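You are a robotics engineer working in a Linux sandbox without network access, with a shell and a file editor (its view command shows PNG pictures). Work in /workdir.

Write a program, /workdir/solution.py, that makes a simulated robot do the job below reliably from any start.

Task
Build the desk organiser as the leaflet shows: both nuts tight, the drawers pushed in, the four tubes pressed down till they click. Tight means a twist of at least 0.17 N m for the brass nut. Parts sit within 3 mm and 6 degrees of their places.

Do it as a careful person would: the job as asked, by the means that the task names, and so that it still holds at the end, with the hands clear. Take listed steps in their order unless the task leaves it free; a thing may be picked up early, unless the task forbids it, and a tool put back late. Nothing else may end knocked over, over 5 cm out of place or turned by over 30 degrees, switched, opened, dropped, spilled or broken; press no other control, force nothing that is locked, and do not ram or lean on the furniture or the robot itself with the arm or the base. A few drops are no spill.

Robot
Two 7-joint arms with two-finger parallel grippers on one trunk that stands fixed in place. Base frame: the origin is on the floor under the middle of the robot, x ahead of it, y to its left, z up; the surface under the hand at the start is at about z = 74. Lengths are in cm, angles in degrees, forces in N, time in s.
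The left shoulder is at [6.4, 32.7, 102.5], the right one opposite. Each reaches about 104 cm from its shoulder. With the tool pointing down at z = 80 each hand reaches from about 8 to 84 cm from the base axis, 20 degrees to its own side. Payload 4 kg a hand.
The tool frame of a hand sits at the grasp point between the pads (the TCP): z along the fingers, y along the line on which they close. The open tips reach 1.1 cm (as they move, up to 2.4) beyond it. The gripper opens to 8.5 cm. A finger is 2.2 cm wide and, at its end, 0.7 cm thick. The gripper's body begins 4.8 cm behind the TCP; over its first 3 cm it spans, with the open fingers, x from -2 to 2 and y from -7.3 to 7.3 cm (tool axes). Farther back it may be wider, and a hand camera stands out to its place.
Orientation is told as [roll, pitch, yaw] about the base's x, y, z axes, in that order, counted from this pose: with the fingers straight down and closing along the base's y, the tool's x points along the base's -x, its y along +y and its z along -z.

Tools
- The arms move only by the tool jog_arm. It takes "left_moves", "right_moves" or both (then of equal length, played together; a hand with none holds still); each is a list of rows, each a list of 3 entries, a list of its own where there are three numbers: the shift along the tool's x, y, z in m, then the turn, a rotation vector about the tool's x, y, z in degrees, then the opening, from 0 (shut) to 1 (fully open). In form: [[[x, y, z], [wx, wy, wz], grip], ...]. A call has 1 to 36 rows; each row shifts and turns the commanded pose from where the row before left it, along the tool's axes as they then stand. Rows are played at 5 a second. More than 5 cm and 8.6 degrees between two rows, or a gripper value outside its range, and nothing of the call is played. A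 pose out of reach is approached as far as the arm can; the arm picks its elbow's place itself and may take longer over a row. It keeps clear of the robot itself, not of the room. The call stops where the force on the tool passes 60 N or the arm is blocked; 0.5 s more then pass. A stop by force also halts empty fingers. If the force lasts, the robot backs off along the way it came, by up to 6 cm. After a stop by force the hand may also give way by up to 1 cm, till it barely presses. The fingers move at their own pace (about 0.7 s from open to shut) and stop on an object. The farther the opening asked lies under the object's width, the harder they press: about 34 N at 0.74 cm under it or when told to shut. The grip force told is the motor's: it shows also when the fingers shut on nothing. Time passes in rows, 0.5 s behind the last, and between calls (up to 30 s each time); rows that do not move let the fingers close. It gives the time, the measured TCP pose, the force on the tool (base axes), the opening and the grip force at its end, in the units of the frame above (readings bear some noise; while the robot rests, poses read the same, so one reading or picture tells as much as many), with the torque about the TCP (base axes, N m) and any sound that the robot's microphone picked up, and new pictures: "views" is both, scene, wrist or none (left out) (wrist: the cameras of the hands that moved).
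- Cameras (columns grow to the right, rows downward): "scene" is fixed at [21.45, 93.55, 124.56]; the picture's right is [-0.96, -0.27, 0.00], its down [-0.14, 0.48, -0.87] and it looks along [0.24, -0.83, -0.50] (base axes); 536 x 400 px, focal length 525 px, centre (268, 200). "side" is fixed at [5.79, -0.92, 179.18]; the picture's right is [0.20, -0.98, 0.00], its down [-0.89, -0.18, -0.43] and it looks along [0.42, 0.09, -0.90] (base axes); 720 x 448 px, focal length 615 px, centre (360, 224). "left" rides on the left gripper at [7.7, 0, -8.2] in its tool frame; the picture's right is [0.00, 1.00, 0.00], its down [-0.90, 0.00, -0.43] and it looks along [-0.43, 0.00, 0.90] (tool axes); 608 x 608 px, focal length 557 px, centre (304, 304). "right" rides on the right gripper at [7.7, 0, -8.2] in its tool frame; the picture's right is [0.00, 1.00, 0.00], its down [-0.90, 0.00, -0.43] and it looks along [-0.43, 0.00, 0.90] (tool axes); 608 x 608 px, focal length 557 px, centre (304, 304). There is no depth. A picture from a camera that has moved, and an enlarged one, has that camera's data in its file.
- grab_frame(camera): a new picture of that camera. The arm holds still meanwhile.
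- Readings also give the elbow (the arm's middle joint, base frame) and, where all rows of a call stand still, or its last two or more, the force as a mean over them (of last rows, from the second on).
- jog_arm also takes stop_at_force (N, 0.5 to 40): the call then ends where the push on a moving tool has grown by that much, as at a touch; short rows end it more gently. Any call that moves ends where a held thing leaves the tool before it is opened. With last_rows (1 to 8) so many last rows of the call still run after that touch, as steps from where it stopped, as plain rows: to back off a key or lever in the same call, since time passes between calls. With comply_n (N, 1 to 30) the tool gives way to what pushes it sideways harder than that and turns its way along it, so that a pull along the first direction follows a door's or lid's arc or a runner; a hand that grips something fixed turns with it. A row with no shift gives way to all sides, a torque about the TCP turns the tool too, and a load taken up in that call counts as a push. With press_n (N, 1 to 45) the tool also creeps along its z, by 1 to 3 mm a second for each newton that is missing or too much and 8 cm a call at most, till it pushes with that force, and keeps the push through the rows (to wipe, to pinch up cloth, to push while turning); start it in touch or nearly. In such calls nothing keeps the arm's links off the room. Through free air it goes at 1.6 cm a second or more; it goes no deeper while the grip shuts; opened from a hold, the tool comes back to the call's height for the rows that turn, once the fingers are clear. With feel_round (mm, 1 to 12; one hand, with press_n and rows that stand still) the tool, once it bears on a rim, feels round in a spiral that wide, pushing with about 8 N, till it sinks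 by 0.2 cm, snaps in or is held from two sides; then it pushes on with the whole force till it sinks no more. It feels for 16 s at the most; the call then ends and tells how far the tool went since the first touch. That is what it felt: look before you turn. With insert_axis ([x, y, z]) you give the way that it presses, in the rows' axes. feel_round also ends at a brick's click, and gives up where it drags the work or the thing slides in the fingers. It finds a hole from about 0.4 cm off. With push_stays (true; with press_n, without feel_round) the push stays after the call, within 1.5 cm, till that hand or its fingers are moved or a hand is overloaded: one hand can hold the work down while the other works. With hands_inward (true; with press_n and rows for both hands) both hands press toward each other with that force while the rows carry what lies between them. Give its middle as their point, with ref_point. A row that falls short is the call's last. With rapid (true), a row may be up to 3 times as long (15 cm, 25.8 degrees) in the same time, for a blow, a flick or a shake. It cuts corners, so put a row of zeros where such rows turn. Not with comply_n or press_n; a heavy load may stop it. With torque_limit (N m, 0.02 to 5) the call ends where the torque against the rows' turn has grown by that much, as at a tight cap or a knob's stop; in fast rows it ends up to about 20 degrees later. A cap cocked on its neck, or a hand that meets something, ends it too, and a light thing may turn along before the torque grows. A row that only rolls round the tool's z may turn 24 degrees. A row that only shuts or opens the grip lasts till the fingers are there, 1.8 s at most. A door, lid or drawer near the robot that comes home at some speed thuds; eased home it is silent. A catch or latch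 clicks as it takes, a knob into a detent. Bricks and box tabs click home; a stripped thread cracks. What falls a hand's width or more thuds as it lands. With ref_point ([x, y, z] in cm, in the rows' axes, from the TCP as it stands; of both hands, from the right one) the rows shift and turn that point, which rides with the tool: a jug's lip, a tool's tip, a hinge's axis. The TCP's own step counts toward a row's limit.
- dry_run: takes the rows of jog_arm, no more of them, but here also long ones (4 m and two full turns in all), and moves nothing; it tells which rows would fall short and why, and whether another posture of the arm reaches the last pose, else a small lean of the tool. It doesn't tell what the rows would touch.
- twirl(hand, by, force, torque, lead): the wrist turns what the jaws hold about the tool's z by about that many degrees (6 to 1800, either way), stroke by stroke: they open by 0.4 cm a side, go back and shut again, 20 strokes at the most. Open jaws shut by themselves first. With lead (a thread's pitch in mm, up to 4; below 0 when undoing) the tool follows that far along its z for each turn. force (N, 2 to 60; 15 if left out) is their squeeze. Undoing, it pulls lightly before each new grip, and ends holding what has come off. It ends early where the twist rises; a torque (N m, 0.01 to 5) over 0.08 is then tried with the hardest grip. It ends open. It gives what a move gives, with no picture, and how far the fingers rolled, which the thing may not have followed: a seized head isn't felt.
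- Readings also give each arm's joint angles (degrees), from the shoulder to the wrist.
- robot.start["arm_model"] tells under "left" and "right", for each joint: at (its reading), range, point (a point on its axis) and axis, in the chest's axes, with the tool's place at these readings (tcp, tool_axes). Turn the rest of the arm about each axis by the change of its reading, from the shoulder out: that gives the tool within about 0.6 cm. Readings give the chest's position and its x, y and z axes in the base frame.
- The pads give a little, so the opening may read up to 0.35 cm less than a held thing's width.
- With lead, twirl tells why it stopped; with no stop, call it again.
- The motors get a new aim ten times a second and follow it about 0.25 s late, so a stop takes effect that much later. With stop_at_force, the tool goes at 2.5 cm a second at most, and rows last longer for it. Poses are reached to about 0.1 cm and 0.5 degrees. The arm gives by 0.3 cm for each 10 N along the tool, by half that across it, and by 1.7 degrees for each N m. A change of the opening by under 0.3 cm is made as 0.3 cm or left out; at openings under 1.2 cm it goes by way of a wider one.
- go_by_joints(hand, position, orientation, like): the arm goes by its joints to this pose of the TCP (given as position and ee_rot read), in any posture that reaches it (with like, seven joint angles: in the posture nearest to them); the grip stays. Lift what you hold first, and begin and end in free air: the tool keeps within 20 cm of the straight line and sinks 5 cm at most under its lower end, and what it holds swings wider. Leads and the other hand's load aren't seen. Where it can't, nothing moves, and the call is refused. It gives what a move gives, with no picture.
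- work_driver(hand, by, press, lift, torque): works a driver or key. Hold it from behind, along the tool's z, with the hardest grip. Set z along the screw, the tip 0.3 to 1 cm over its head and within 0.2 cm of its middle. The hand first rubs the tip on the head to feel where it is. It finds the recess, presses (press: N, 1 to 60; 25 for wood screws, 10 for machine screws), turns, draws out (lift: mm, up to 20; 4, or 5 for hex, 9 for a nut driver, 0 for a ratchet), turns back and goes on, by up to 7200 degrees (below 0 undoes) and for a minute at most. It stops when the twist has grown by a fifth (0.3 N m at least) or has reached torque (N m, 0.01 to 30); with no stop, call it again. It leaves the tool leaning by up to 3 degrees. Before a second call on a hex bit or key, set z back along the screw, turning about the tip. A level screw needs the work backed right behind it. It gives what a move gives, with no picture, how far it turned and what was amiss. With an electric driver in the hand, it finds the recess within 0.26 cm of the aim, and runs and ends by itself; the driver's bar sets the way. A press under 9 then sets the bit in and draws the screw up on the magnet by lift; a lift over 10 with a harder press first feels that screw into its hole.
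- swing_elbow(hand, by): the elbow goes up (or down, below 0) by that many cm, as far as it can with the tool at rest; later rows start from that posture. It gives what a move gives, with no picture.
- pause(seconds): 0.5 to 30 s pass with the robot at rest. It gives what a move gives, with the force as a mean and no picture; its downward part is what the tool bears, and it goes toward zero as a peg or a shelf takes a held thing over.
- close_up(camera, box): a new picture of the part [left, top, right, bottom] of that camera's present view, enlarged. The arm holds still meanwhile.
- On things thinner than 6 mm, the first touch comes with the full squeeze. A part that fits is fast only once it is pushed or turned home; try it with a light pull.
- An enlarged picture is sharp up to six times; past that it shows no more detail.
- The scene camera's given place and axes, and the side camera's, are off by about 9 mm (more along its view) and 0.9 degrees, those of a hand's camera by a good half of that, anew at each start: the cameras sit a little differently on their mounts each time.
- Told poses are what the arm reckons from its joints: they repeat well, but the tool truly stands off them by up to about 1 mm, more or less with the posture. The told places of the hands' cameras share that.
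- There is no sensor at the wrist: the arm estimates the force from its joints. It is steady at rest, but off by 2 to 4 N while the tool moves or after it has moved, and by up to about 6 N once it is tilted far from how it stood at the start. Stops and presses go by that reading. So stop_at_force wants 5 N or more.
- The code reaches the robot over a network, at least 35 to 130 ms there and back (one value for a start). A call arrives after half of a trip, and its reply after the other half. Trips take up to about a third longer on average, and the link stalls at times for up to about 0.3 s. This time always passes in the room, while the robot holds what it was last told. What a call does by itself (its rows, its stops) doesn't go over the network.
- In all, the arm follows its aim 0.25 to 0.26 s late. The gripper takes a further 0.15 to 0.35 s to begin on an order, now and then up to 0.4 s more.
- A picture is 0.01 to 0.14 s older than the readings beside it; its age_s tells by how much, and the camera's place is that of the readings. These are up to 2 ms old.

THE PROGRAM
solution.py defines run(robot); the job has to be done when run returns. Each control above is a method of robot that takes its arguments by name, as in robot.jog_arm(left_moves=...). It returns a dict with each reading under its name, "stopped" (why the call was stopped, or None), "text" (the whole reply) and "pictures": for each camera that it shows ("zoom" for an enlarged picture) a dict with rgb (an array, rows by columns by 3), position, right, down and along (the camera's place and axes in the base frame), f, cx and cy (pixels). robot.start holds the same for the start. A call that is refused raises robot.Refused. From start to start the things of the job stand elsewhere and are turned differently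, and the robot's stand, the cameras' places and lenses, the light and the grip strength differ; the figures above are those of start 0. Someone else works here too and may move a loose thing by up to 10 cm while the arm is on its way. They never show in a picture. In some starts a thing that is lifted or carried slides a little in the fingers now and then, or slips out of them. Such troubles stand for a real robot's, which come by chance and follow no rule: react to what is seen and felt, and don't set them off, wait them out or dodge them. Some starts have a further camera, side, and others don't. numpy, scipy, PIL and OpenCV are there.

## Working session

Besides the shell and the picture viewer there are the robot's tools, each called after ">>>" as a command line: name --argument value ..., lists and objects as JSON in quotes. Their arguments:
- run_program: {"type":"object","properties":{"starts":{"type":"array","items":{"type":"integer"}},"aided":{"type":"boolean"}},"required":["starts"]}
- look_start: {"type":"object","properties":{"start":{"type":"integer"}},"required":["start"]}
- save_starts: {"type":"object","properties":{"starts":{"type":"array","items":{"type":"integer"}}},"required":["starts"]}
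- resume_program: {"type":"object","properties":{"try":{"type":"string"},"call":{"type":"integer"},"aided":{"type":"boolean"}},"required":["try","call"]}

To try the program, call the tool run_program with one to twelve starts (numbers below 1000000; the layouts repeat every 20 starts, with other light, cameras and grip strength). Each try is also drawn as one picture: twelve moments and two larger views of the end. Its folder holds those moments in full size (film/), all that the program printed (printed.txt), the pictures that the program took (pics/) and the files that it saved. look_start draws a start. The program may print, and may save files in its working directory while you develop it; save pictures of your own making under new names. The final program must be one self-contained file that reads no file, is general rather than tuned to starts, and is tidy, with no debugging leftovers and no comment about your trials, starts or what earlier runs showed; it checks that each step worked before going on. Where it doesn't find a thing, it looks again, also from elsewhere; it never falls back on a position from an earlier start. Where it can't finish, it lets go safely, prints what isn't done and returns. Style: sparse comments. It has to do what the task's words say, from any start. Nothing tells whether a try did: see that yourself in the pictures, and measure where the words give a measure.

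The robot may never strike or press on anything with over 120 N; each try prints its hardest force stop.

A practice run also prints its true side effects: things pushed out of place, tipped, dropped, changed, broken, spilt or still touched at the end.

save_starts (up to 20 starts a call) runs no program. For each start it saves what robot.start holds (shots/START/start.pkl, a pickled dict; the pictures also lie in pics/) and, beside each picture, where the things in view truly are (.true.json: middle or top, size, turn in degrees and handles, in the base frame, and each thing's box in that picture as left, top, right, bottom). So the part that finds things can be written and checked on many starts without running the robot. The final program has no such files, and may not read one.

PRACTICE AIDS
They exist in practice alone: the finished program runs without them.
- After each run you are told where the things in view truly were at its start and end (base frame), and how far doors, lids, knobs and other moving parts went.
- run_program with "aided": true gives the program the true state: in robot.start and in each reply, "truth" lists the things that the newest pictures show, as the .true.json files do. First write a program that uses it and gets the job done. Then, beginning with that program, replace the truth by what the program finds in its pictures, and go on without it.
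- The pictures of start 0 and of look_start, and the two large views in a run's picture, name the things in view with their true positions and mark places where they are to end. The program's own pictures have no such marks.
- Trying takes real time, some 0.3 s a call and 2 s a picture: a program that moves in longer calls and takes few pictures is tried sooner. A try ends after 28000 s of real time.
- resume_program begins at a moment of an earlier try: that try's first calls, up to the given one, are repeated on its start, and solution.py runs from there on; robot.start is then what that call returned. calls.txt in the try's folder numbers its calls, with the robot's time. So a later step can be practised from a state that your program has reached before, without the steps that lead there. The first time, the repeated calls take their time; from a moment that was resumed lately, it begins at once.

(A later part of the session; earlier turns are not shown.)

```bash
cd /workdir && cat src/d_parts.py
```

```text
ALONG_X = np.array([Y, Z, X]).T
ALONG_Y = np.array([X, Z, -Y]).T


def oblong(x0, x1, y0, y1):
    return np.array([[x0, y0], [x1, y0], [x1, y1], [x0, y1]], float)


def circle(radius, x=0.0, y=0.0, n=32):
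    a = np.arange(n) * 2 * np.pi / n
    return np.c_[x + radius * np.cos(a), y + radius * np.sin(a)]


def rounded(x0, x1, y0, y1, r):
    arcs = circle(r, n=24)[np.arange(25) % 24]
    centres = [(x1 - r, y1 - r), (x0 + r, y1 - r), (x0 + r, y0 + r), (x1 - r, y0 + r)]
    return np.vstack([arcs[6 * i:6 * i + 7] + c for i, c in enumerate(centres)])


def mirrored(half):
    return np.array(half + [(-x, y) for x, y in half[::-1]], float)


def walk(outline, spacing):
    """Points along a closed outline, with the direction and the number of the side at each."""
    sides = np.roll(outline, -1, 0) - outline
    lengths = np.linalg.norm(sides, axis=1)
    n = max(int(lengths.sum() / spacing), 12)
    s = (np.arange(n) + 0.5) * lengths.sum() / n
    i = np.searchsorted(np.cumsum(lengths), s)
    return outline[i] + unit(sides[i]) * (s - np.cumsum(lengths)[i] + lengths[i])[:, None], unit(sides[i]), i


def lifted(points, z):
    return np.c_[points, np.full(len(points), z)]


class Prism:
    """A convex outline drawn out from low to high along the third of the axes."""

    def __init__(self, outline, low, high, paint="wood", axes=np.eye(3), sharp=True):
        self.outline = cv2.convexHull(np.float32(outline))[:, 0].astype(float)
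        self.low, self.high, self.paint, self.axes, self.sharp = low, high, paint, axes, sharp
        sides = unit(np.roll(self.outline, -1, 0) - self.outline)
        self.flanks = lifted(np.c_[sides[:, 1], -sides[:, 0]], 0)
        self.normals = np.vstack([self.flanks, Z, -Z]) @ axes.T
        self.offsets = np.r_[(self.flanks[:, :2] * self.outline).sum(1), high, -low]
        self.corners = np.vstack([lifted(self.outline, low), lifted(self.outline, high)]) @ axes.T

    def distance(self, points):
        return (points @ self.normals.T - self.offsets).max(1)

    def hides(self, eye, points, margin):
        rate = (points - eye) @ self.normals.T
        room = self.offsets + margin - self.normals @ eye
        t = room / np.where(abs(rate) < 1e-9, 1e-9, rate)
        enter, leave = np.where(rate < 0, t, 0).max(1), np.where(rate >= 0, t, 1).min(1)
        return enter < leave

    def edges(self, spacing):
        """Rows of point, direction, the normals of both faces, and kind (1: an outline, 2: a hole's rim, 3: a crease)."""
        points, along, i = walk(self.outline, spacing)
        rows = [np.c_[lifted(points, z), lifted(along, 0), self.flanks[i], np.tile(n, (len(i), 1)), 0 * i]
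                for z, n in ((self.low, -Z), (self.high, Z))]
        count = max(1, int((self.high - self.low) / spacing))
        for corner, a, b in zip(self.outline, self.flanks, np.roll(self.flanks, 1, 0)):
            rows.append([np.r_[corner, z, Z, a, b, a @ b > 0.88]
                         for z in self.low + (np.arange(count) + 0.5) / count * (self.high - self.low)])
        rows = np.vstack(rows)
        return np.c_[(rows[:, :12].reshape(-1, 3) @ self.axes.T).reshape(-1, 12), rows[:, 12]]

    def skin(self, spacing):
        """Rows of point and normal on the faces."""
        def ticks(a, b):
            n = max(1, round((b - a) / spacing))
            return a + (np.arange(n) + 0.5) / n * (b - a)

        points, _, i = walk(self.outline, spacing)
        rows = [np.c_[lifted(points, z), self.flanks[i]] for z in ticks(self.low, self.high)]
        grid = np.array(list(itertools.product(*map(ticks, self.outline.min(0), self.outline.max(0)))))
        grid = grid[(grid @ self.flanks[:, :2].T - self.offsets[:-2]).max(1) < -0.05]
        rows += [np.c_[lifted(grid, z), np.tile(n, (len(grid), 1))] for z, n in ((self.low, -Z), (self.high, Z))]
        return (np.vstack(rows).reshape(-1, 3) @ self.axes.T).reshape(-1, 6)


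def box(x0, x1, y0, y1, z0, z1, paint="wood", sharp=True):
    return Prism(oblong(x0, x1, y0, y1), z0, z1, paint, sharp=sharp)


def plate(outline, paint="wood"):
    return Prism(outline, -0.3, 0.3, paint, ALONG_Y)


class Shape:
    """Prisms with holes (outline, height, facing), sampled for edges and colours."""

    def __init__(self, prisms, holes=(), spacing=0.25, grain=0.6, creases=False):
        self.prisms = prisms
        self.corners = np.vstack([p.corners for p in prisms])
        self.low, self.high = self.corners.min(0), self.corners.max(0)
        self.middle = (self.low + self.high) / 2
        self.radius = np.linalg.norm(self.corners - self.middle, axis=1).max()
        edges, skin, self.paints = [np.zeros((0, 13))], [], []
        for prism in prisms:
            others = [p for p in prisms if p is not prism]
            if prism.sharp:
                e = prism.edges(spacing)
                across = 0.03 * (e[:, 6:9] - e[:, 9:12]) * (1 - e[:, 12:])
                edges.append(e[(clearance(others, e[:, :3] + across) > -0.005)
                               & (clearance(others, e[:, :3] - across) > -0.005)])
                for flank, end in ((e[:, 6:9], e[:, 9:12]), (e[:, 9:12], e[:, 6:9])) if creases else ():
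                    inner = ((clearance(others, e[:, :3] + 0.03 * (flank + end)) < 0) & (e[:, 12] == 0)
                             & (clearance(others, e[:, :3] + 0.03 * (flank - end)) > 0))
                    edges.append(np.c_[e[:, :6], flank, -end, 0 * e[:, 12] + 3][inner])
            s = prism.skin(grain)
            s = s[clearance(others, s[:, :3] + 0.03 * s[:, 3:]) > 0]
            for outline, _, _ in holes:
                if prism.paint == "wood":
                    s = s[Prism(outline, -99, 99).distance(s[:, :3]) > 0.15]
            skin.append(s)
            self.paints += [prism.paint] * len(s)
        for outline, z, facing in holes:
            points, along, i = walk(outline, spacing / 1.5)
            inward = lifted(np.c_[-along[:, 1], along[:, 0]], 0)
            edges.append(np.c_[lifted(points, z), lifted(along, 0), inward, np.tile(facing * Z, (len(i), 1)), 0 * i + 2])
        self.edges, self.skin, self.paints = np.vstack(edges), np.vstack(skin), np.array(self.paints)
        self.hull = np.vstack([self.skin[:, :3], self.corners] + [p.edges(grain)[:, :3] for p in prisms if len(p.outline) < 9])

    def distance(self, points, horizon=1.5):
        near = points[((points > self.low - horizon) & (points < self.high + horizon)).all(1)]
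        return float(clearance(self.prisms, near).min(initial=horizon))


class Assembly:
    """Several (shape, pose) that move as one; they hide each other only when given as blockers."""

    def __init__(self, members):
        def placed(rows, pose, n):
            turned = (rows[:, 3:n].reshape(-1, 3) @ pose.R.T).reshape(len(rows), -1)
            return np.c_[pose @ rows[:, :3], turned, rows[:, n:]]

        self.edges = np.vstack([placed(s.edges, pose, 12) for s, pose in members])
        self.skin = np.vstack([placed(s.skin, pose, 6) for s, pose in members])
        self.paints = np.concatenate([s.paints for s, _ in members])
        self.prisms, self.middle, self.radius = [], members[0][0].middle, 0.0


def room_between(a, pose_a, b, pose_b):
    """About how far apart two shapes are, up to 1.5 cm."""
    d = pose_a.inv @ pose_b
    if norm(d @ b.middle - np.clip(d @ b.middle, a.low, a.high)) > b.radius + 1.5:
        return 1.5
    return min(a.distance(d @ b.hull), b.distance(d.inv @ a.hull))


def clearance(prisms, points):
    return np.min([p.distance(points) for p in prisms], axis=0) if prisms else np.full(len(points), 99.0)


def slot(x, y, length):
    return oblong(x - length / 2 - 0.02, x + length / 2 + 0.02, y - 0.32, y + 0.32)


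def tab(x, length, root, way):
    shank, tip = sorted((root, root + 0.66 * way)), sorted((root + 0.66 * way, root + 0.8 * way))
    return [box(x - length / 2, x + length / 2, -0.3, 0.3, *shank),
            box(x - length / 2 + 0.14, x + length / 2 - 0.14, -0.16, 0.16, *tip)]


def tube(length, paint):
    return Shape([Prism(circle(1.5), 0, length, paint), Prism(circle(1.0), -0.66, 0, paint),
                  Prism(circle(0.86), -0.8, -0.66, paint)], [(circle(1.32), length, 1)])


# Frames: x to the back, y to the left, z up from the face that the part rests on when built in.
BOARD_TOP, FLOOR_TOP, WALL_HEIGHT, DECK_THICKNESS, ROD_TOP = 1.3, 1.3, 4.2, 0.9, 7.3
DECK_TOP = FLOOR_TOP + WALL_HEIGHT + DECK_THICKNESS
WALL_SLOTS = [slot(x, y, 2.0) for x in (-2.8, 2.8) for y in (-10, 0, 10)]
RODS = [(2.0, 11.9), (2.0, -11.9)]
TUBE_HOLES = {"green": (-2.7, 3.0), "yellow": (-2.7, 7.7), "blue": (2.7, 3.0), "pink": (2.7, 7.7)}
TUBE_LENGTHS = {"green": 6.0, "yellow": 6.0, "blue": 9.0, "pink": 9.0}
SHAPES = {
    "floor": Shape([Prism(rounded(-7.2, 5.5, -13.5, 13.5, 0.6), 0.15, FLOOR_TOP),
                    box(4.05, 4.85, 0.8, 9.2, FLOOR_TOP, 2.5), box(4.05, 4.85, -9.2, -0.8, FLOOR_TOP, 2.5)]
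                   + [Prism(circle(0.25, *rod, n=8), FLOOR_TOP, ROD_TOP, "steel", sharp=False) for rod in RODS],
                   [(s, FLOOR_TOP, 1) for s in WALL_SLOTS], spacing=0.4, grain=1.2),
    "deck": Shape([Prism(rounded(-5.5, 5.5, -13.5, 13.5, 0.6), 0, DECK_THICKNESS),
                   plate(mirrored([(1.58, 0.9), (2.95, 5.9), (2.95, 6.15), (2.42, 7.45), (2.15, 7.78), (1.75, 7.9)]))],
                  [(s, DECK_THICKNESS, 1) for s in WALL_SLOTS + [slot(0, -2.8, 2.4), slot(0, -5.6, 2.4), slot(0, -8.2, 5.0)]
                   + [circle(1.025, *h) for h in TUBE_HOLES.values()] + [circle(0.32, *r) for r in RODS]],
                  spacing=0.4, grain=1.2),
    "wall": Shape([box(-5, 5, -0.3, 0.3, 0, WALL_HEIGHT)]
                  + [p for x in (-2.8, 2.8) for p in tab(x, 2.0, 0, -1) + tab(x, 2.0, WALL_HEIGHT, 1)], spacing=0.2),
    "cheek": Shape([plate(mirrored([(2.2, 0), (2.0, 2.68)]))] + tab(0, 2.4, 0, -1)
                   + [plate(vec((2.0, 2.68), (1.7, 4.4), (0.9, 4.4), (0.45, 3.6), (0.45, 2.68)) * (s, 1)) for s in (1, -1)],
                   spacing=0.12, grain=0.45),
    "divider": Shape([plate(mirrored([(4.8, 0), (4.8, 5.5), (4.73, 6.02), (4.45, 6.6), (3.98, 7.08), (3.4, 7.4), (2.8, 7.5)]),
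                            "teal")] + tab(0, 5.0, 0, -1), spacing=0.2),
    "reel": Shape([Prism(circle(2.4, n=48), -0.95, 0.95, "tape", ALONG_Y), Prism(circle(1.44), -0.96, 0.96, "red", ALONG_Y),
                   Prism(circle(0.4, n=16), -1.95, 1.95, "red", ALONG_Y)], spacing=0.2, grain=0.45),
    "nut": Shape([Prism(circle(1.24), 0.5, 1.31, "brass"), Prism(circle(1.16), 0.4, 1.4, "brass"),
                  Prism(circle(0.63, n=24), 0, 0.4, "brass")],
                 [(circle(0.27), 1.4, 1), (circle(0.27), 0, -1)], spacing=0.15, grain=0.35),
    "drawer": Shape([box(-4.47, 4.47, -4.53, 4.53, 0.07, 0.4), box(-4.47, -4.08, -4.53, 4.53, 0.4, 3.9),
                     box(4.08, 4.47, -4.53, 4.53, 0.4, 3.9), box(-4.08, 4.08, -4.53, -4.14, 0.4, 3.9),
                     box(-4.08, 4.08, 4.14, 4.53, 0.4, 3.9), box(-4.51, -4.47, -4.53, 4.53, 0.07, 3.9, "teal"),
                     Prism(circle(0.7, 0, 2.2, 24), -5.8, -4.51, "brass", ALONG_X)], spacing=0.25, grain=0.7, creases=True),
    "board": Shape([box(-15, 15, -11.65, 11.65, 0, BOARD_TOP, "board")], spacing=0.7, grain=1.8),
    "leaflet": Shape([Prism(vec((0, 0), (16, 0), (16, 40), (10, 40)), -36, 23, axes=ALONG_Y, sharp=False)], grain=5),
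    **{colour: tube(length, colour) for colour, length in TUBE_LENGTHS.items()},
}


def tip_reach(opening):
    return float(np.interp(opening, (0, 2, 4, 6, 8.5), (2.4, 2.36, 2.2, 1.85, 1.1)))


@functools.lru_cache(maxsize=None)
def _gripper(opening):
    h, tip = opening / 2, tip_reach(opening)
    knuckle = (6.4 + 0.6 * min(opening / 4, 1), -7.4 - opening / 8.5)
    prisms = [box(-2, 2, -2.4, 2.4, -7, -4.7, sharp=False), Prism(circle(4.3, n=12), -14.5, -7, sharp=False),
              Prism(circle(4.8, n=12), -36, -14.5, sharp=False), box(-5.8, -3, -2, 2, -14, -7.2, sharp=False),
              Prism(vec((3, -10.5), (6.2, -7.2), (9.8, -8.9), (8.3, -12.2), (3, -13.5)), -2.3, 2.3, axes=ALONG_Y, sharp=False)]
    for side in (1, -1):
        for half_width, outline in (
                (1.1, [(h, tip), (h + 0.7, tip), (h + 0.7, tip - 3.75), (h, tip - 3.75)]),
                (0.75, [(h + 0.7, tip - 0.6), (h + 1.15, tip - 0.6), (h + 1.35, tip - 1.2), (h + 1.35, tip - 3.75),
                        (h + 0.7, tip - 3.75)]),
                (1.45, [(h + 0.1, tip - 3.75), (h + 1.35, tip - 3.75), (h + 2.85, tip - 4.3), knuckle, (knuckle[0], -9.5),
                        (2.4, -9.5), (min(h, 2.4), -6)]),
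                (2.0, [(h + 0.1, tip - 4.2), (h + 1.4, tip - 4.2), (2.4, -9), (0.6, -9)])):
            prisms.append(Prism(np.array(outline) * (side, 1), -half_width, half_width, axes=ALONG_X, sharp=False))
    shape = Shape(prisms, grain=0.5)
    cells = np.where(shape.hull[:, 2:] > -3, 0.35, np.where(shape.hull[:, 2:] > -14, 1.0, 2.2))
    shape.hull = shape.hull[np.unique(np.c_[np.round(shape.hull / cells), cells], axis=0, return_index=True)[1]]
    return shape


def gripper(opening):
    return _gripper(round(float(opening) * 5) / 5)
```

```bash
cd /workdir && cat src/e_vision.py src/f_world.py
```

```text
# Each paint is a stretch in (log red/green, log green/blue) with the table as white, and a width.
PAINTS = {
    "table": ((-0.01, -0.02), (0.04, 0.07), 0.04), "wood": ((0.10, 0.18), (0.26, 0.48), 0.03),
    "board": ((0.21, 0.18), (0.33, 0.38), 0.025), "tape": ((0.25, 0.58), (0.34, 0.9), 0.05),
    "brass": ((0.14, 0.7), (0.38, 1.25), 0.13), "yellow": ((0.22, 0.85), (0.26, 1.9), 0.08),
    "red": ((0.65, 0.2), (1.2, 0.15), 0.15), "pink": ((0.42, -0.05), (0.72, -0.2), 0.1),
    "blue": ((0.0, -0.26), (-0.6, -0.75), 0.13), "teal": ((-0.2, 0.12), (-1.0, 0.0), 0.1),
    "green": ((-0.2, 0.45), (-0.7, 1.0), 0.16),
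}
TONES = np.float32([[0.35, 0.5, 0.15], [1.2, -1.2, 0], [0.35, 0.35, -0.7]])
DIRECTIONS = 8


def white_of(pictures):
    pixels = np.vstack([cv2.resize(np.float32(rgb), None, fx=0.25, fy=0.25, interpolation=cv2.INTER_AREA).reshape(-1, 3)
                        for rgb in pictures]) + 1
    grey = pixels[(pixels.max(1) < 1.3 * pixels.min(1)) & (pixels.max(1) < 252)]
    if len(grey) < 200:
        return vec(135, 132, 120)
    return np.median(grey[grey[:, 1] >= np.percentile(grey[:, 1], 60)], axis=0)


class View:
    """A picture from a hand camera, with the tool pose at which it was taken."""

    def __init__(self, picture, tcp, mount, opening, white=None):
        axes = Rotation.from_matrix(np.array([picture["right"], picture["down"], picture["along"]]).T).as_matrix()
        self.tool = Pose(tcp, axes @ CAMERA.R.T)
        self.camera = self.tool @ mount
        self.f, self.centre = picture["f"], vec(picture["cx"], picture["cy"]) - 0.5
        self.rgb, self.fingers = np.asarray(picture["rgb"]), gripper(opening)
        self.white = white_of([self.rgb]) if white is None else white
        self.size = vec(*self.rgb.shape[1::-1])
        self.smooth = cv2.GaussianBlur(np.float32(self.rgb), (0, 0), 0.8) + 12
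        self.paints = {}

    def project(self, points):
        q = (points - self.camera.p) @ self.camera.R
        return q[..., :2] / np.maximum(q[..., 2:], 0.5) * self.f + self.centre

    def on_level(self, pixels, z):
        pixels = np.atleast_2d(pixels)
        rays = lifted((pixels - self.centre) / self.f, 1) @ self.camera.R.T
        return self.camera.p + rays * ((z - self.camera.p[2]) / np.minimum(rays[:, 2:], -0.05))

    def inside(self, pixels, border=3):
        return ((pixels > border) & (pixels < self.size - 1 - border)).all(-1)

    def scale(self, point):
        return self.f / max(norm(point - self.camera.p), 1.0)

    def blind(self):
        """The fingers and the picture's border."""
        mask = np.ones(self.rgb.shape[:2], np.uint8)
        mask[2:-2, 2:-2] = 0
        for prism in self.fingers.prisms[5:]:
            cv2.fillConvexPoly(mask, cv2.convexHull(np.int32(self.project(self.tool @ prism.corners))), 1)
        return cv2.dilate(mask, np.ones((5, 5), np.uint8)) > 0

    def chroma(self):
        logs = np.log(cv2.GaussianBlur(np.float32(self.rgb), (0, 0), 1.1) / np.float32(self.white) + 0.06)
        return logs[..., :2] - logs[..., 1:]

    def paint(self, name):
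        """How well each pixel matches the paint, from 0 to 1."""
        if name not in self.paints:
            a, b, width = map(np.float32, PAINTS[name])
            d = self.chroma - a
            d -= np.clip(d @ (b - a) / ((b - a) @ (b - a)), 0, 1)[..., None] * (b - a)
            match = 1 / (1 + ((d * d).sum(2) / (1.7 * width) ** 2) ** 3)
            self.paints[name] = np.where(self.blind, np.float32(0.5), match)
        return self.paints[name]

    def edge_gaps(self):
        """For each direction, the distance from each pixel to the next edge that runs across it."""
        tones = cv2.transform(np.log(self.smooth), TONES)
        dx, dy = (cv2.Sobel(tones, -1, *d, scale=0.125) for d in ((1, 0), (0, 1)))
        xx, yy, xy = (dx * dx).sum(2), (dy * dy).sum(2), (dx * dy).sum(2)
        way = 0.5 * np.arctan2(2 * xy, xx - yy)
        size = np.sqrt(np.hypot(2 * xy, xx - yy))
        low = max(0.018, 2.5 * float(np.median(size)))
        edges = cv2.Canny(*(np.int16(1000 * size * f(way)) for f in (np.cos, np.sin)), 1000 * low, 1800 * low, L2gradient=True)
        edges = (edges > 0) & ~self.blind
        return np.array([cv2.distanceTransform(np.uint8(~(edges & (abs(wrap(way / np.pi * DIRECTIONS - k, DIRECTIONS)) < 0.95))),
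                                               cv2.DIST_L2, 3) for k in range(DIRECTIONS)])

    def cells(self, pixels):
        column, row = np.moveaxis(np.clip(pixels + 0.5, 0, self.size - 1).astype(int), -1, 0)
        return row, column

    def unhidden(self, points, blockers):
        """Which points are in the picture and not behind the fingers or the (shape, pose, margin) blockers."""
        seen = self.inside(self.project(points))
        for shape, pose, margin in [(self.fingers, self.tool, 0.06), *blockers]:
            eye, local = pose.inv @ self.camera.p, pose.inv @ points
            if not seen.any():
                break
            if np.linalg.norm(np.cross(unit(local[seen] - eye), shape.middle - eye), axis=1).min() > shape.radius + 0.3:
                continue
            for prism in shape.prisms:
                if prism.distance(eye[None])[0] > 1.5:
                    seen[seen] = ~prism.hides(eye, local[seen], margin)
        return seen

    def visible_edges(self, shape, pose, blockers):
        e = shape.edges
        e = e[facing(e, unit(pose.inv @ self.camera.p - e[:, :3]))]
        return e[self.unhidden(pose @ e[:, :3], [(shape, pose, -0.025), *blockers])]

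    def colour_match(self, shape, pose, blockers):
        """The paint of each visible point of the shape's faces, and how well the picture matches it."""
        s = shape.skin
        keep = ((unit(pose.inv @ self.camera.p - s[:, :3]) * s[:, 3:]).sum(1) > 0.25) & (shape.paints != "steel")
        keep[keep] = self.unhidden(pose @ s[keep, :3], [(shape, pose, -0.025), *blockers])
        return shape.paints[keep], self.match(shape.paints[keep], pose @ s[keep, :3])

    def match(self, paints, points):
        row, column = self.cells(self.project(points))
        match = np.zeros(row.shape)
        for name in np.unique(paints):
            match[..., paints == name] = self.paint(name)[row[..., paints == name], column[..., paints == name]]
        return match

    def across(self, edges, pose):
        """Pixels of the edge points and the picture's directions across them (for a hole's rim: inward)."""
        points = pose @ edges[:, :3]
        pixels = self.project(points)
        along = unit(self.project(points + 0.01 * edges[:, 3:6] @ pose.R.T) - pixels)
        normals = np.c_[-along[:, 1], along[:, 0]]
        flip = ((self.project(points + 0.01 * edges[:, 6:9] @ pose.R.T) - pixels) * normals).sum(1) < 0
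        return pixels, np.where(flip[:, None], -normals, normals)

    def find_edges(self, edges, pose, reach):
        """Looks across each edge point for the picture's edge: its pixel, the direction across it, and a weight."""
        pixels, normals = self.across(edges, pose)
        ticks = np.arange(-np.ceil(reach) - 2.5, np.ceil(reach) + 2.6, 0.5)
        along = np.c_[normals[:, 1], -normals[:, 0]]
        profile = 0
        for side in (-1.5, 0, 1.5):
            at = np.float32(pixels[:, None] + normals[:, None] * ticks[:, None] + side * along[:, None])
            profile += cv2.remap(self.smooth, at[..., 0], at[..., 1], cv2.INTER_CUBIC, borderMode=cv2.BORDER_REPLICATE) / 3
        rise, level, ticks = profile[:, 2:] - profile[:, :-2], profile[:, 1:-1], ticks[1:-1]
        slope = (rise / level) @ TONES.T
        strength = np.linalg.norm(slope, axis=2) * np.where((edges[:, 12:] == 2) & (slope[..., 0] > 0), 0.4, 1)
        here = strength[:, 3:-3]
        merit = np.where((here >= strength[:, 2:-4]) & (here > strength[:, 4:-2]) & (here > 0.012),
                         np.sqrt(np.minimum(here, 0.15)) * np.exp(-(ticks[3:-3] / reach) ** 2), 0)
        row, best = np.arange(len(edges)), merit.argmax(1) + 3
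        weights = (merit.max(1) > 0) * np.clip(strength[row, best] / 0.05, 0, 1)
        # Relative contrast peaks on an edge's dark side; the plain contrast gives its true place.
        near = rise[row[:, None], best[:, None] + np.arange(-3, 4)] / level[row, best][:, None]
        plain = ((near @ TONES.T) * slope[row, best][:, None]).sum(2)
        peak = plain[:, 1:-1].argmax(1) + 1
        a, b, c = (plain[row, peak + k] for k in (-1, 0, 1))
        shift = ticks[best + peak - 3] + np.clip(0.25 * (a - c) / np.minimum(a - 2 * b + c, -1e-9), -0.3, 0.3)
        return pixels + normals * shift[:, None], normals, weights


def facing(edges, to_eye):
    a, b, kind = (to_eye * edges[:, 6:9]).sum(-1), (to_eye * edges[:, 9:12]).sum(-1), edges[:, 12]
    return (np.choose(kind.astype(int), (np.maximum(a, b) > 0, a * b < 0, b > 0.2, np.minimum(a, b) > 0))
            & (abs((to_eye * edges[:, 3:6]).sum(-1)) < 0.97))


def spread(shifts, turns, frame=np.eye(3)):
    """Information matrix of a pose with these standard deviations along the frame's axes (cm, degrees)."""
    both = np.kron(np.eye(2), frame)
    return both @ np.diag(1 / np.r_[shifts, turns] ** 2) @ both.T


class Fit:
    """Pulls a shape's edges onto those in the pictures; the prior is an information matrix about centre."""

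    def __init__(self, shape, pose, views, prior, blockers=(), reach=0.4, centre=None):
        self.shape, self.views, self.blockers = shape, views, blockers
        centre = centre or pose
        for k, share in enumerate((1, 1, 0.6, 0.4, 0.25, 0.15, 0.1, 0.1)):
            if k in (0, 2, 5):
                seen = [(view, view.visible_edges(shape, pose, blockers)) for view in views]
                seen = [(view, edges) for view, edges in seen if len(edges) > 3]
            found = []
            for view, edges in seen:
                pixels = max(2.0, share * reach * view.scale(pose @ shape.middle))
                found.append((view, edges[:, :3], pixels, *view.find_edges(edges, pose, pixels)))
            for _ in range(3):
                information, pull, support = prior.copy(), prior @ pose.offset(centre), [np.zeros(1)]
                for view, local, pixels, targets, normals, weights in found:
                    q = view.camera.inv @ (pose @ local)
                    miss = ((targets - view.project(pose @ local)) * normals).sum(1)
                    grad = view.f / q[:, 2:] * np.c_[normals, -(normals * q[:, :2]).sum(1) / q[:, 2]] @ view.camera.R.T @ pose.R
                    J = np.c_[grad, np.radians(np.cross(local, grad))]
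                    w = weights / (1 + (miss / (0.3 * pixels)) ** 2) ** 2 / max(1.0, 0.3 * pixels) ** 2 / max(1.0, len(miss) / 40)
                    information += J.T @ (J * w[:, None])
                    pull += J.T @ (w * miss)
                    support.append(np.minimum(weights * 2, 1) * (abs(miss) < max(1.2, 0.035 * view.scale(pose @ shape.middle))))
                pose = pose.nudged(np.linalg.solve(information, pull))
        support = np.concatenate(support)
        self.pose, self.information, self.support, self.count = pose, information, float(support.mean()), len(support)

    def colour(self):
        paints, match = map(np.concatenate, zip(*(v.colour_match(self.shape, self.pose, self.blockers) for v in self.views)))
        _, kind, counts = np.unique(paints, return_inverse=True, return_counts=True)
        weight = counts[kind] ** -0.5
        return float((match @ weight + 0.25) / (weight.sum() + 0.5))

    @property
    def quality(self):
        return self.support * min(1.0, self.colour / 0.9) * self.count / (self.count + 4)


def some(rows, n):
    return np.random.default_rng(0).permutation(len(rows))[:n]


def colour_merit(view, shape, rows, R, p):
    """For many poses (R, p) at once: how well the faces' colours match."""
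    skin, paints = shape.skin[rows], shape.paints[rows]
    eye = np.einsum("nji,nj->ni", R, view.camera.p - p)
    weight = np.clip(unit(eye) @ skin[:, 3:].T, 0, 0.5) + 1e-4
    match = view.match(paints, skin[:, :3] @ R.transpose(0, 2, 1) + p[:, None])
    return (match * weight).sum(1) / weight.sum(1)


def edge_merit(view, shape, rows, R, p, slack):
    """For many poses at once: the share of the edges that have a picture's edge within the slack."""
    edges = shape.edges[rows]
    eye = np.einsum("nji,nj->ni", R, view.camera.p - p)
    n, m = np.nonzero(facing(edges, unit(eye[:, None] - edges[:, :3])))
    points = np.einsum("kij,kj->ki", R[n], edges[m, :3]) + p[n]
    pixels = view.project(points)
    along = view.project(points + 0.01 * np.einsum("kij,kj->ki", R[n], edges[m, 3:6])) - pixels
    way = np.round(np.arctan2(along[:, 0], -along[:, 1]) / np.pi * DIRECTIONS).astype(int) % DIRECTIONS
    row, column = view.cells(pixels)
    reach = np.maximum(slack * view.f / np.linalg.norm(eye, axis=1), 1.5)[n]
    match = np.where(view.blind[row, column], 0.35, 1 / (1 + (view.edge_gaps[way, row, column] / reach) ** 2))
    return np.bincount(n, match, len(p)) / (np.bincount(n, minlength=len(p)) + 1)


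def search(view, shape, rest, yaws, spots, step, most=4, loose=False):
    """The best-looking poses of a shape that rests as told, over the spots (its middle, on the support) and yaws."""
    rest = rest.shifted(-(rest @ shape.middle) * (1, 1, 0))
    spots = spots[view.inside(view.project(spots + rest @ shape.middle), 0)]
    skin = np.flatnonzero(((rest @ shape.skin[:, :3])[:, 2] > 0.05) & (shape.skin[:, 3:] @ rest.R[2] > -0.5)
                          & (shape.paints != "steel"))
    edges = np.flatnonzero((rest @ shape.edges[:, :3])[:, 2] > -0.05)
    skin, edges = skin[some(skin, 90)], edges[some(edges, 260)]
    present = np.max([view.paint(name) * ~view.blind for name in np.unique(shape.paints[skin])], axis=0)
    size = 2 * int(min(0.4 * shape.radius, 2.0) * view.scale(view.on_level(view.centre, 76)[0])) + 1
    spots = spots[cv2.blur(present, (size, size))[view.cells(view.project(spots + rest @ shape.middle))] > 0.12]
    if not len(spots):
        return []

    def poses(states):
        R = Rotation.from_euler("xyz", states[:, 3:], degrees=True).as_matrix()
        return R @ rest.R, states[:, :3] + R @ rest.p

    def best(states, n, faces, rims=0, slack=0.0):
        merit = []
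        for part in np.array_split(states, len(states) // 3000 + 1):
            R, p = poses(part)
            merit.append(np.minimum(colour_merit(view, shape, skin[:faces], R, p), 0.9)
                         * (edge_merit(view, shape, edges[:rims], R, p, slack) if rims else 1))
        merit = np.concatenate(merit)
        order = np.argsort(-merit)[:n]
        order = order[merit[order] > 0.55 * merit.max()]
        return states[order], merit[order]

    states = np.array([np.c_[spots, np.zeros((len(spots), 2)), np.full(len(spots), yaw)] for yaw in yaws]).reshape(-1, 6)
    states, _ = best(states, 30000, 20)
    states, _ = best(states, 2500, 20, 50, step)
    states, _ = best(states, 600, 60, 260, 0.7 * step)
    seeds = []
    for state in states:
        if len(seeds) < 3 * most and all(norm(state[:2] - s[:2]) > 2 * step or abs(wrap(state[5] - s[5])) > 30 for s in seeds):
            seeds.append(state)
    rng = np.random.default_rng(0)
    swing = np.degrees(1 / shape.radius)
    scatter = step * vec(1, 1, loose, loose * swing, loose * swing, swing * (len(yaws) > 1))
    found = []
    for state in seeds:
        for share in (0.7, 0.5, 0.35, 0.2) * (1 + loose):
            (state,), (merit,) = best(np.vstack([state, state + share * scatter * rng.normal(size=(40, 6))]),
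                                      1, 60, 260, share * step)
        R, p = poses(state[None])
        found.append((merit, Pose(p[0], R[0])))
    return sorted(found, key=lambda f: -f[0])[:2 * most]


def slides(view, shape, pose, point, most=4):
    """The best-looking poses of a held shape that has slid between the pads, or turned there about the point."""
    steps = np.array(list(itertools.product(np.arange(-0.9, 1, 0.15), np.arange(-0.6, 1.6, 0.15), np.arange(-24, 25, 3))))
    R = Rotation.from_rotvec(np.outer(steps[:, 2], view.tool.R[:, 1]), degrees=True).as_matrix() @ pose.R
    p = pose @ point + steps[:, :2] @ view.tool.R[:, ::2].T - R @ point
    rows = np.flatnonzero(view.unhidden(pose @ shape.edges[:, :3], [(shape, pose, -0.05)]))
    merit = edge_merit(view, shape, rows[some(rows, 150)], R, p, 0.1)
    best = []
    for i in np.argsort(-merit)[:300]:
        if len(best) < most and all(norm((steps[i] - steps[k]) / (0.35, 0.35, 7)) > 1 for k in best):
            best.append(i)
    return [pose] + [Pose(p[i], R[i]) for i in best]


def resting(kind, axis=X, degrees=0.0):
    R = turn(axis, degrees)
    return Pose((0, 0, -(SHAPES[kind].corners @ R[2]).min()), R)


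# How things may rest: the pose on their support, the period of the yaw, the search step, and whether in a slot.
RESTS = {
    "floor": [(Pose(), 360, 1.0, False)],
    "deck": [(Pose(), 360, 1.0, False)],
    "reel": [(Pose(1.6 * Z), 180, 0.45, True), (resting("reel"), 180, 0.45, False),
             (resting("reel", X, 63.5), 360, 0.45, False), (resting("reel", X, 90), 0, 0.45, False)],
    "nut": [(Pose(), 0, 0.3, False), (resting("nut", X, 180), 0, 0.3, False), (resting("nut", Y, 90), 360, 0.3, False)],
    "drawer": [(Pose(), 360, 0.7, False)] + [(resting("drawer", *r), 360, 0.7, False)
                                             for r in ((X, 90), (X, -90), (Y, 90), (X, 180))],
    **{kind: [(Pose(), 180, 0.35, True), (resting(kind, X, 90), period, 0.5, False)]
       for kind, period in (("wall", 180), ("cheek", 360), ("divider", 360))},
    **{kind: [(Pose(), 0, 0.45, True), (resting(kind, Y, 90), 360, 0.5, False), (resting(kind, X, 180), 0, 0.45, False)]
       for kind in TUBE_LENGTHS},
}
PLATFORMS = {"board": BOARD_TOP, "floor": FLOOR_TOP, "deck": DECK_THICKNESS}
ROUND = {"nut": Z, "reel": Y, **{kind: Z for kind in TUBE_LENGTHS}}
SEEN, CERTAIN = 0.5, 0.78


class Thing:
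    def __init__(self, kind, pose):
        self.kind, self.shape, self.pose = kind, SHAPES[kind], pose
        self.seat = None

    @property
    def middle(self):
        return self.pose @ self.shape.middle

    @property
    def top(self):
        return (self.pose @ self.shape.corners)[:, 2].max()


def grid(low, high, step):
    return np.stack(np.meshgrid(*(np.arange(a, b + 1e-6, step) for a, b in zip(low, high))), -1).reshape(-1, 2)


class World:
    """What is known of the things on the table; a thing in a hand is not among them."""

    def __init__(self):
        self.table, self.things = 74.0, []

    def all(self, kind):
        return [t for t in self.things if t.kind == kind]

    def add(self, kind, pose):
        self.things.append(Thing(kind, pose))
        return self.things[-1]

    def blockers(self, skip=()):
        return [(t.shape, t.pose, -0.03 if t.kind in PLATFORMS else 0.05)
                for t in self.things if t not in skip and t.kind != "leaflet"]

    def level(self, spots, skip=()):
        """The height of what a thing would rest on at these spots."""
        z = np.full(len(spots), self.table)
        for t in self.things:
            if t.kind in PLATFORMS and t not in skip:
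                local = (t.pose.inv @ lifted(spots, t.pose.p[2]))[:, :2]
                on = ((local > t.shape.low[:2]) & (local < t.shape.high[:2])).all(1)
                z[on] = np.maximum(z[on], t.pose.p[2] + PLATFORMS[t.kind])
        return z

    def room(self, shape, pose, skip=()):
        """The least gap to the other things; flat supports count as a little farther, as their height is well known."""
        gaps = [(pose @ shape.corners)[:, 2].min() - self.table + 0.08]
        gaps += [room_between(shape, pose, t.shape, t.pose) + 0.08 * (t.kind in PLATFORMS) for t in self.things if t not in skip]
        return min(gaps)

    def taken(self, kind, pose, skip):
        """Whether a known thing already fills this place."""
        inner = pose @ (SHAPES[kind].skin[:, :3] - 0.15 * SHAPES[kind].skin[:, 3:])
        return any((clearance(t.shape.prisms, t.pose.inv @ inner) < 0.1).mean() > 0.3
                   for t in self.things if t not in skip and t.kind not in PLATFORMS and t.kind != "leaflet"
                   and norm(t.middle - pose @ SHAPES[kind].middle) < t.shape.radius + SHAPES[kind].radius)

    def fit(self, kind, pose, views, skip=(), extra=(), reach=0.4, slack=1.0):
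        spin = 0.3 if kind in ROUND and pose.tilt < 10 else 4
        prior = spread((0.6, 0.6, 0.15 * slack), (slack, slack, spin), pose.R.T)
        if kind in ROUND:
            prior[3:, 3:] += 10 * np.outer(ROUND[kind], ROUND[kind])
        return Fit(SHAPES[kind], pose, views, prior, self.blockers(skip) + list(extra), reach)

    def settled(self, kind, pose, skip=()):
        """The nearest pose in which the thing rests squarely on what is under it."""
        shape = SHAPES[kind]
        if kind in ROUND:
            axis = pose.R @ ROUND[kind]
            up = np.sign(axis[2]) * axis if abs(axis[2]) > 0.7 else unit(Z - axis[2] * axis)
        else:
            up = max(np.vstack([pose.R.T, -pose.R.T]), key=lambda a: a[2])
        R = aligning(up, Z) @ pose.R
        p = pose @ shape.middle - R @ shape.middle
        heights = [-(shape.corners @ R[2]).min()] + [r.p[2] for r, *_, slotted in RESTS[kind] if slotted]
        level = self.level((pose @ shape.middle)[None, :2], skip)[0]
        return Pose((*p[:2], min(level + np.array(heights), key=lambda z: abs(z - p[2]))), R)

    def refit(self, kind, pose, views, skip=(), extra=()):
        """Fits a loose thing anew; it counts as resting squarely unless the pictures tell against that."""
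        free = self.fit(kind, pose, views, skip, extra, slack=3)
        square = self.fit(kind, self.settled(kind, free.pose, skip), views, skip, extra, 0.25, 0.15)
        return square if square.support > free.support - 0.08 else free

    def fit_organiser(self, pose, views, extra=(), reach=0.4, slack=1.0):
        """Fits the floor with the wooden plates that are built in."""
        built = [t for t in self.things if t.seat]
        frame = Assembly([(t.shape, t.seat) for t in built if t.kind in ("floor", "wall", "deck", "cheek", "divider")])
        blockers = [(t.shape, pose @ t.seat, -0.025) for t in built] + self.blockers(built) + list(extra)
        return Fit(frame, pose, views, spread((0.6, 0.6, 0.06 * slack), (0.15 * slack, 0.15 * slack, 2), pose.R.T), blockers, reach,
                   flat(*pose.p[:2], self.table, pose.yaw))

    def find(self, kind, views, low, high, skip=(), yaws=None, count=1, loose=False):
        """Up to count fits of a kind of thing whose middle lies between low and high, best first."""
        shape, fits = SHAPES[kind], []
        for rest, period, step, slotted in RESTS[kind]:
            spots = grid(low, high, step)
            spots = lifted(spots, self.table if kind in PLATFORMS else self.level(spots, skip))
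            pitch = np.degrees(1.2 * step / shape.radius)
            turns = np.arange(0, period or 1, pitch)
            if slotted:
                spots = spots[spots[:, 2] > self.table + 0.5]
                turns = [t.pose.yaw for t in self.things if t.kind in ("board", "floor")] if period else turns
            elif yaws is not None:
                turns = np.arange(yaws[0], yaws[1], pitch)
            poses = [f for view in views for f in search(view, shape, rest, turns, spots, step, count + 2, loose)]
            tried = []
            for _, pose in sorted(poses, key=lambda f: -f[0]):
                if len(tried) < 4 * count + 4 and not self.taken(kind, pose, skip) and not any(
                        norm(pose.p - p.p) < step and (not period or abs(wrap(pose.gap(p)[1], period)) < 12) for p in tried):
                    tried.append(pose)
                    fits.append(self.fit(kind, pose, views, skip, reach=0.8 * step, slack=1 + 4 * loose))
            kept = []
            for fit in sorted(fits, key=lambda f: -f.quality):
                if fit.quality > SEEN and all(room_between(shape, fit.pose, shape, k.pose) > -0.15
                                              and norm(fit.pose @ shape.middle - k.pose @ shape.middle) > 1.2 for k in kept):
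                    kept.append(fit)
            if len(kept) >= count and kept[count - 1].quality > CERTAIN:
                break
        return kept[:count]

    def find_board(self, views, low, high):
        """The tray that the parts come on, from the patch of its colour."""
        shape, step = SHAPES["board"], 0.25
        spots = lifted(grid(low, high, step), self.table + BOARD_TOP)
        patch = np.zeros(len(spots), bool)
        for view in views:
            pixels = view.project(spots)
            patch |= view.inside(pixels) & (view.paint("board")[view.cells(pixels)] > 0.7)
        patch = cv2.morphologyEx(np.uint8(patch).reshape(-1, int((spots[:, 1] == spots[0, 1]).sum())), cv2.MORPH_OPEN, np.ones((4, 4)))
        _, labels, stats, _ = cv2.connectedComponentsWithStats(cv2.dilate(patch, np.ones((7, 7))))
        if len(stats) < 2:
            return None
        inside = (labels == 1 + stats[1:, cv2.CC_STAT_AREA].argmax()) & (patch > 0)
        centre, size, yaw = cv2.minAreaRect(np.float32(spots[inside.ravel(), :2]))
        if abs(np.sort(size)[::-1] - 2 * shape.high[:2]).max() > 4:
            return None
        pose = flat(*centre, self.table, wrap(yaw + 90 * (size[0] < size[1]), 180))
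        pose = Fit(shape, pose, views, spread((1, 1, 0.01), (0.01, 0.01, 2)), self.blockers(), 1.0).pose
        return flat(*pose.p[:2], self.table, pose.yaw)


def calibrate(mount, views, things):
    """The camera's place on the hand, and the flat things' poses, from views of them from several sides."""
    poses = [t.pose for t in things]
    for rough in (True, False):
        sights = []
        for view, (i, thing) in itertools.product(views, enumerate(things)):
            view.camera, pose = view.tool @ mount, poses[i]
            if rough:
                spots = lifted(grid((pose @ thing.shape.middle)[:2] - 2.5, (pose @ thing.shape.middle)[:2] + 2.5, 0.5), pose.p[2])
                pose = next((p for _, p in search(view, thing.shape, Pose(), pose.yaw + vec(-1.5, 0, 1.5), spots, 0.5, 1)), pose)
            fit = Fit(thing.shape, pose, [view], spread((1, 1, 1), (1, 1, 2)), reach=0.5 if rough else 0.25)
            if fit.quality > 0.6 and fit.count > 120:
                noise = np.linalg.inv(fit.information) + np.diag([0.02] * 3 + [0.06] * 3) ** 2
                sights.append((view.tool, view.camera.inv @ fit.pose, i, np.linalg.cholesky(np.linalg.inv(noise)).T))

        def unpack(x):
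            return CAMERA.nudged(x[:6]), [flat(*x[6 + 4 * i:10 + 4 * i]) for i in range(len(things))]

        def misses(x):
            camera, at = unpack(x)
            return np.concatenate([x[:6] / 0.8, (x[6:] - first[6:]) / 5]
                                  + [w @ (tool @ camera @ seen).offset(at[i]) for tool, seen, i, w in sights])

        first = np.concatenate([CAMERA.offset(mount)] + [np.r_[p.p, p.yaw] for p in poses])
        x = least_squares(misses, first, loss="soft_l1", f_scale=2).x
        mount, poses = unpack(x)
    for view in views:
        view.camera = view.tool @ mount
    good = (abs(misses(x)[len(x):]).reshape(-1, 6).max(1) < 6)
    return mount, poses, len({id(s[0]) for s, ok in zip(sights, good) if ok})
```

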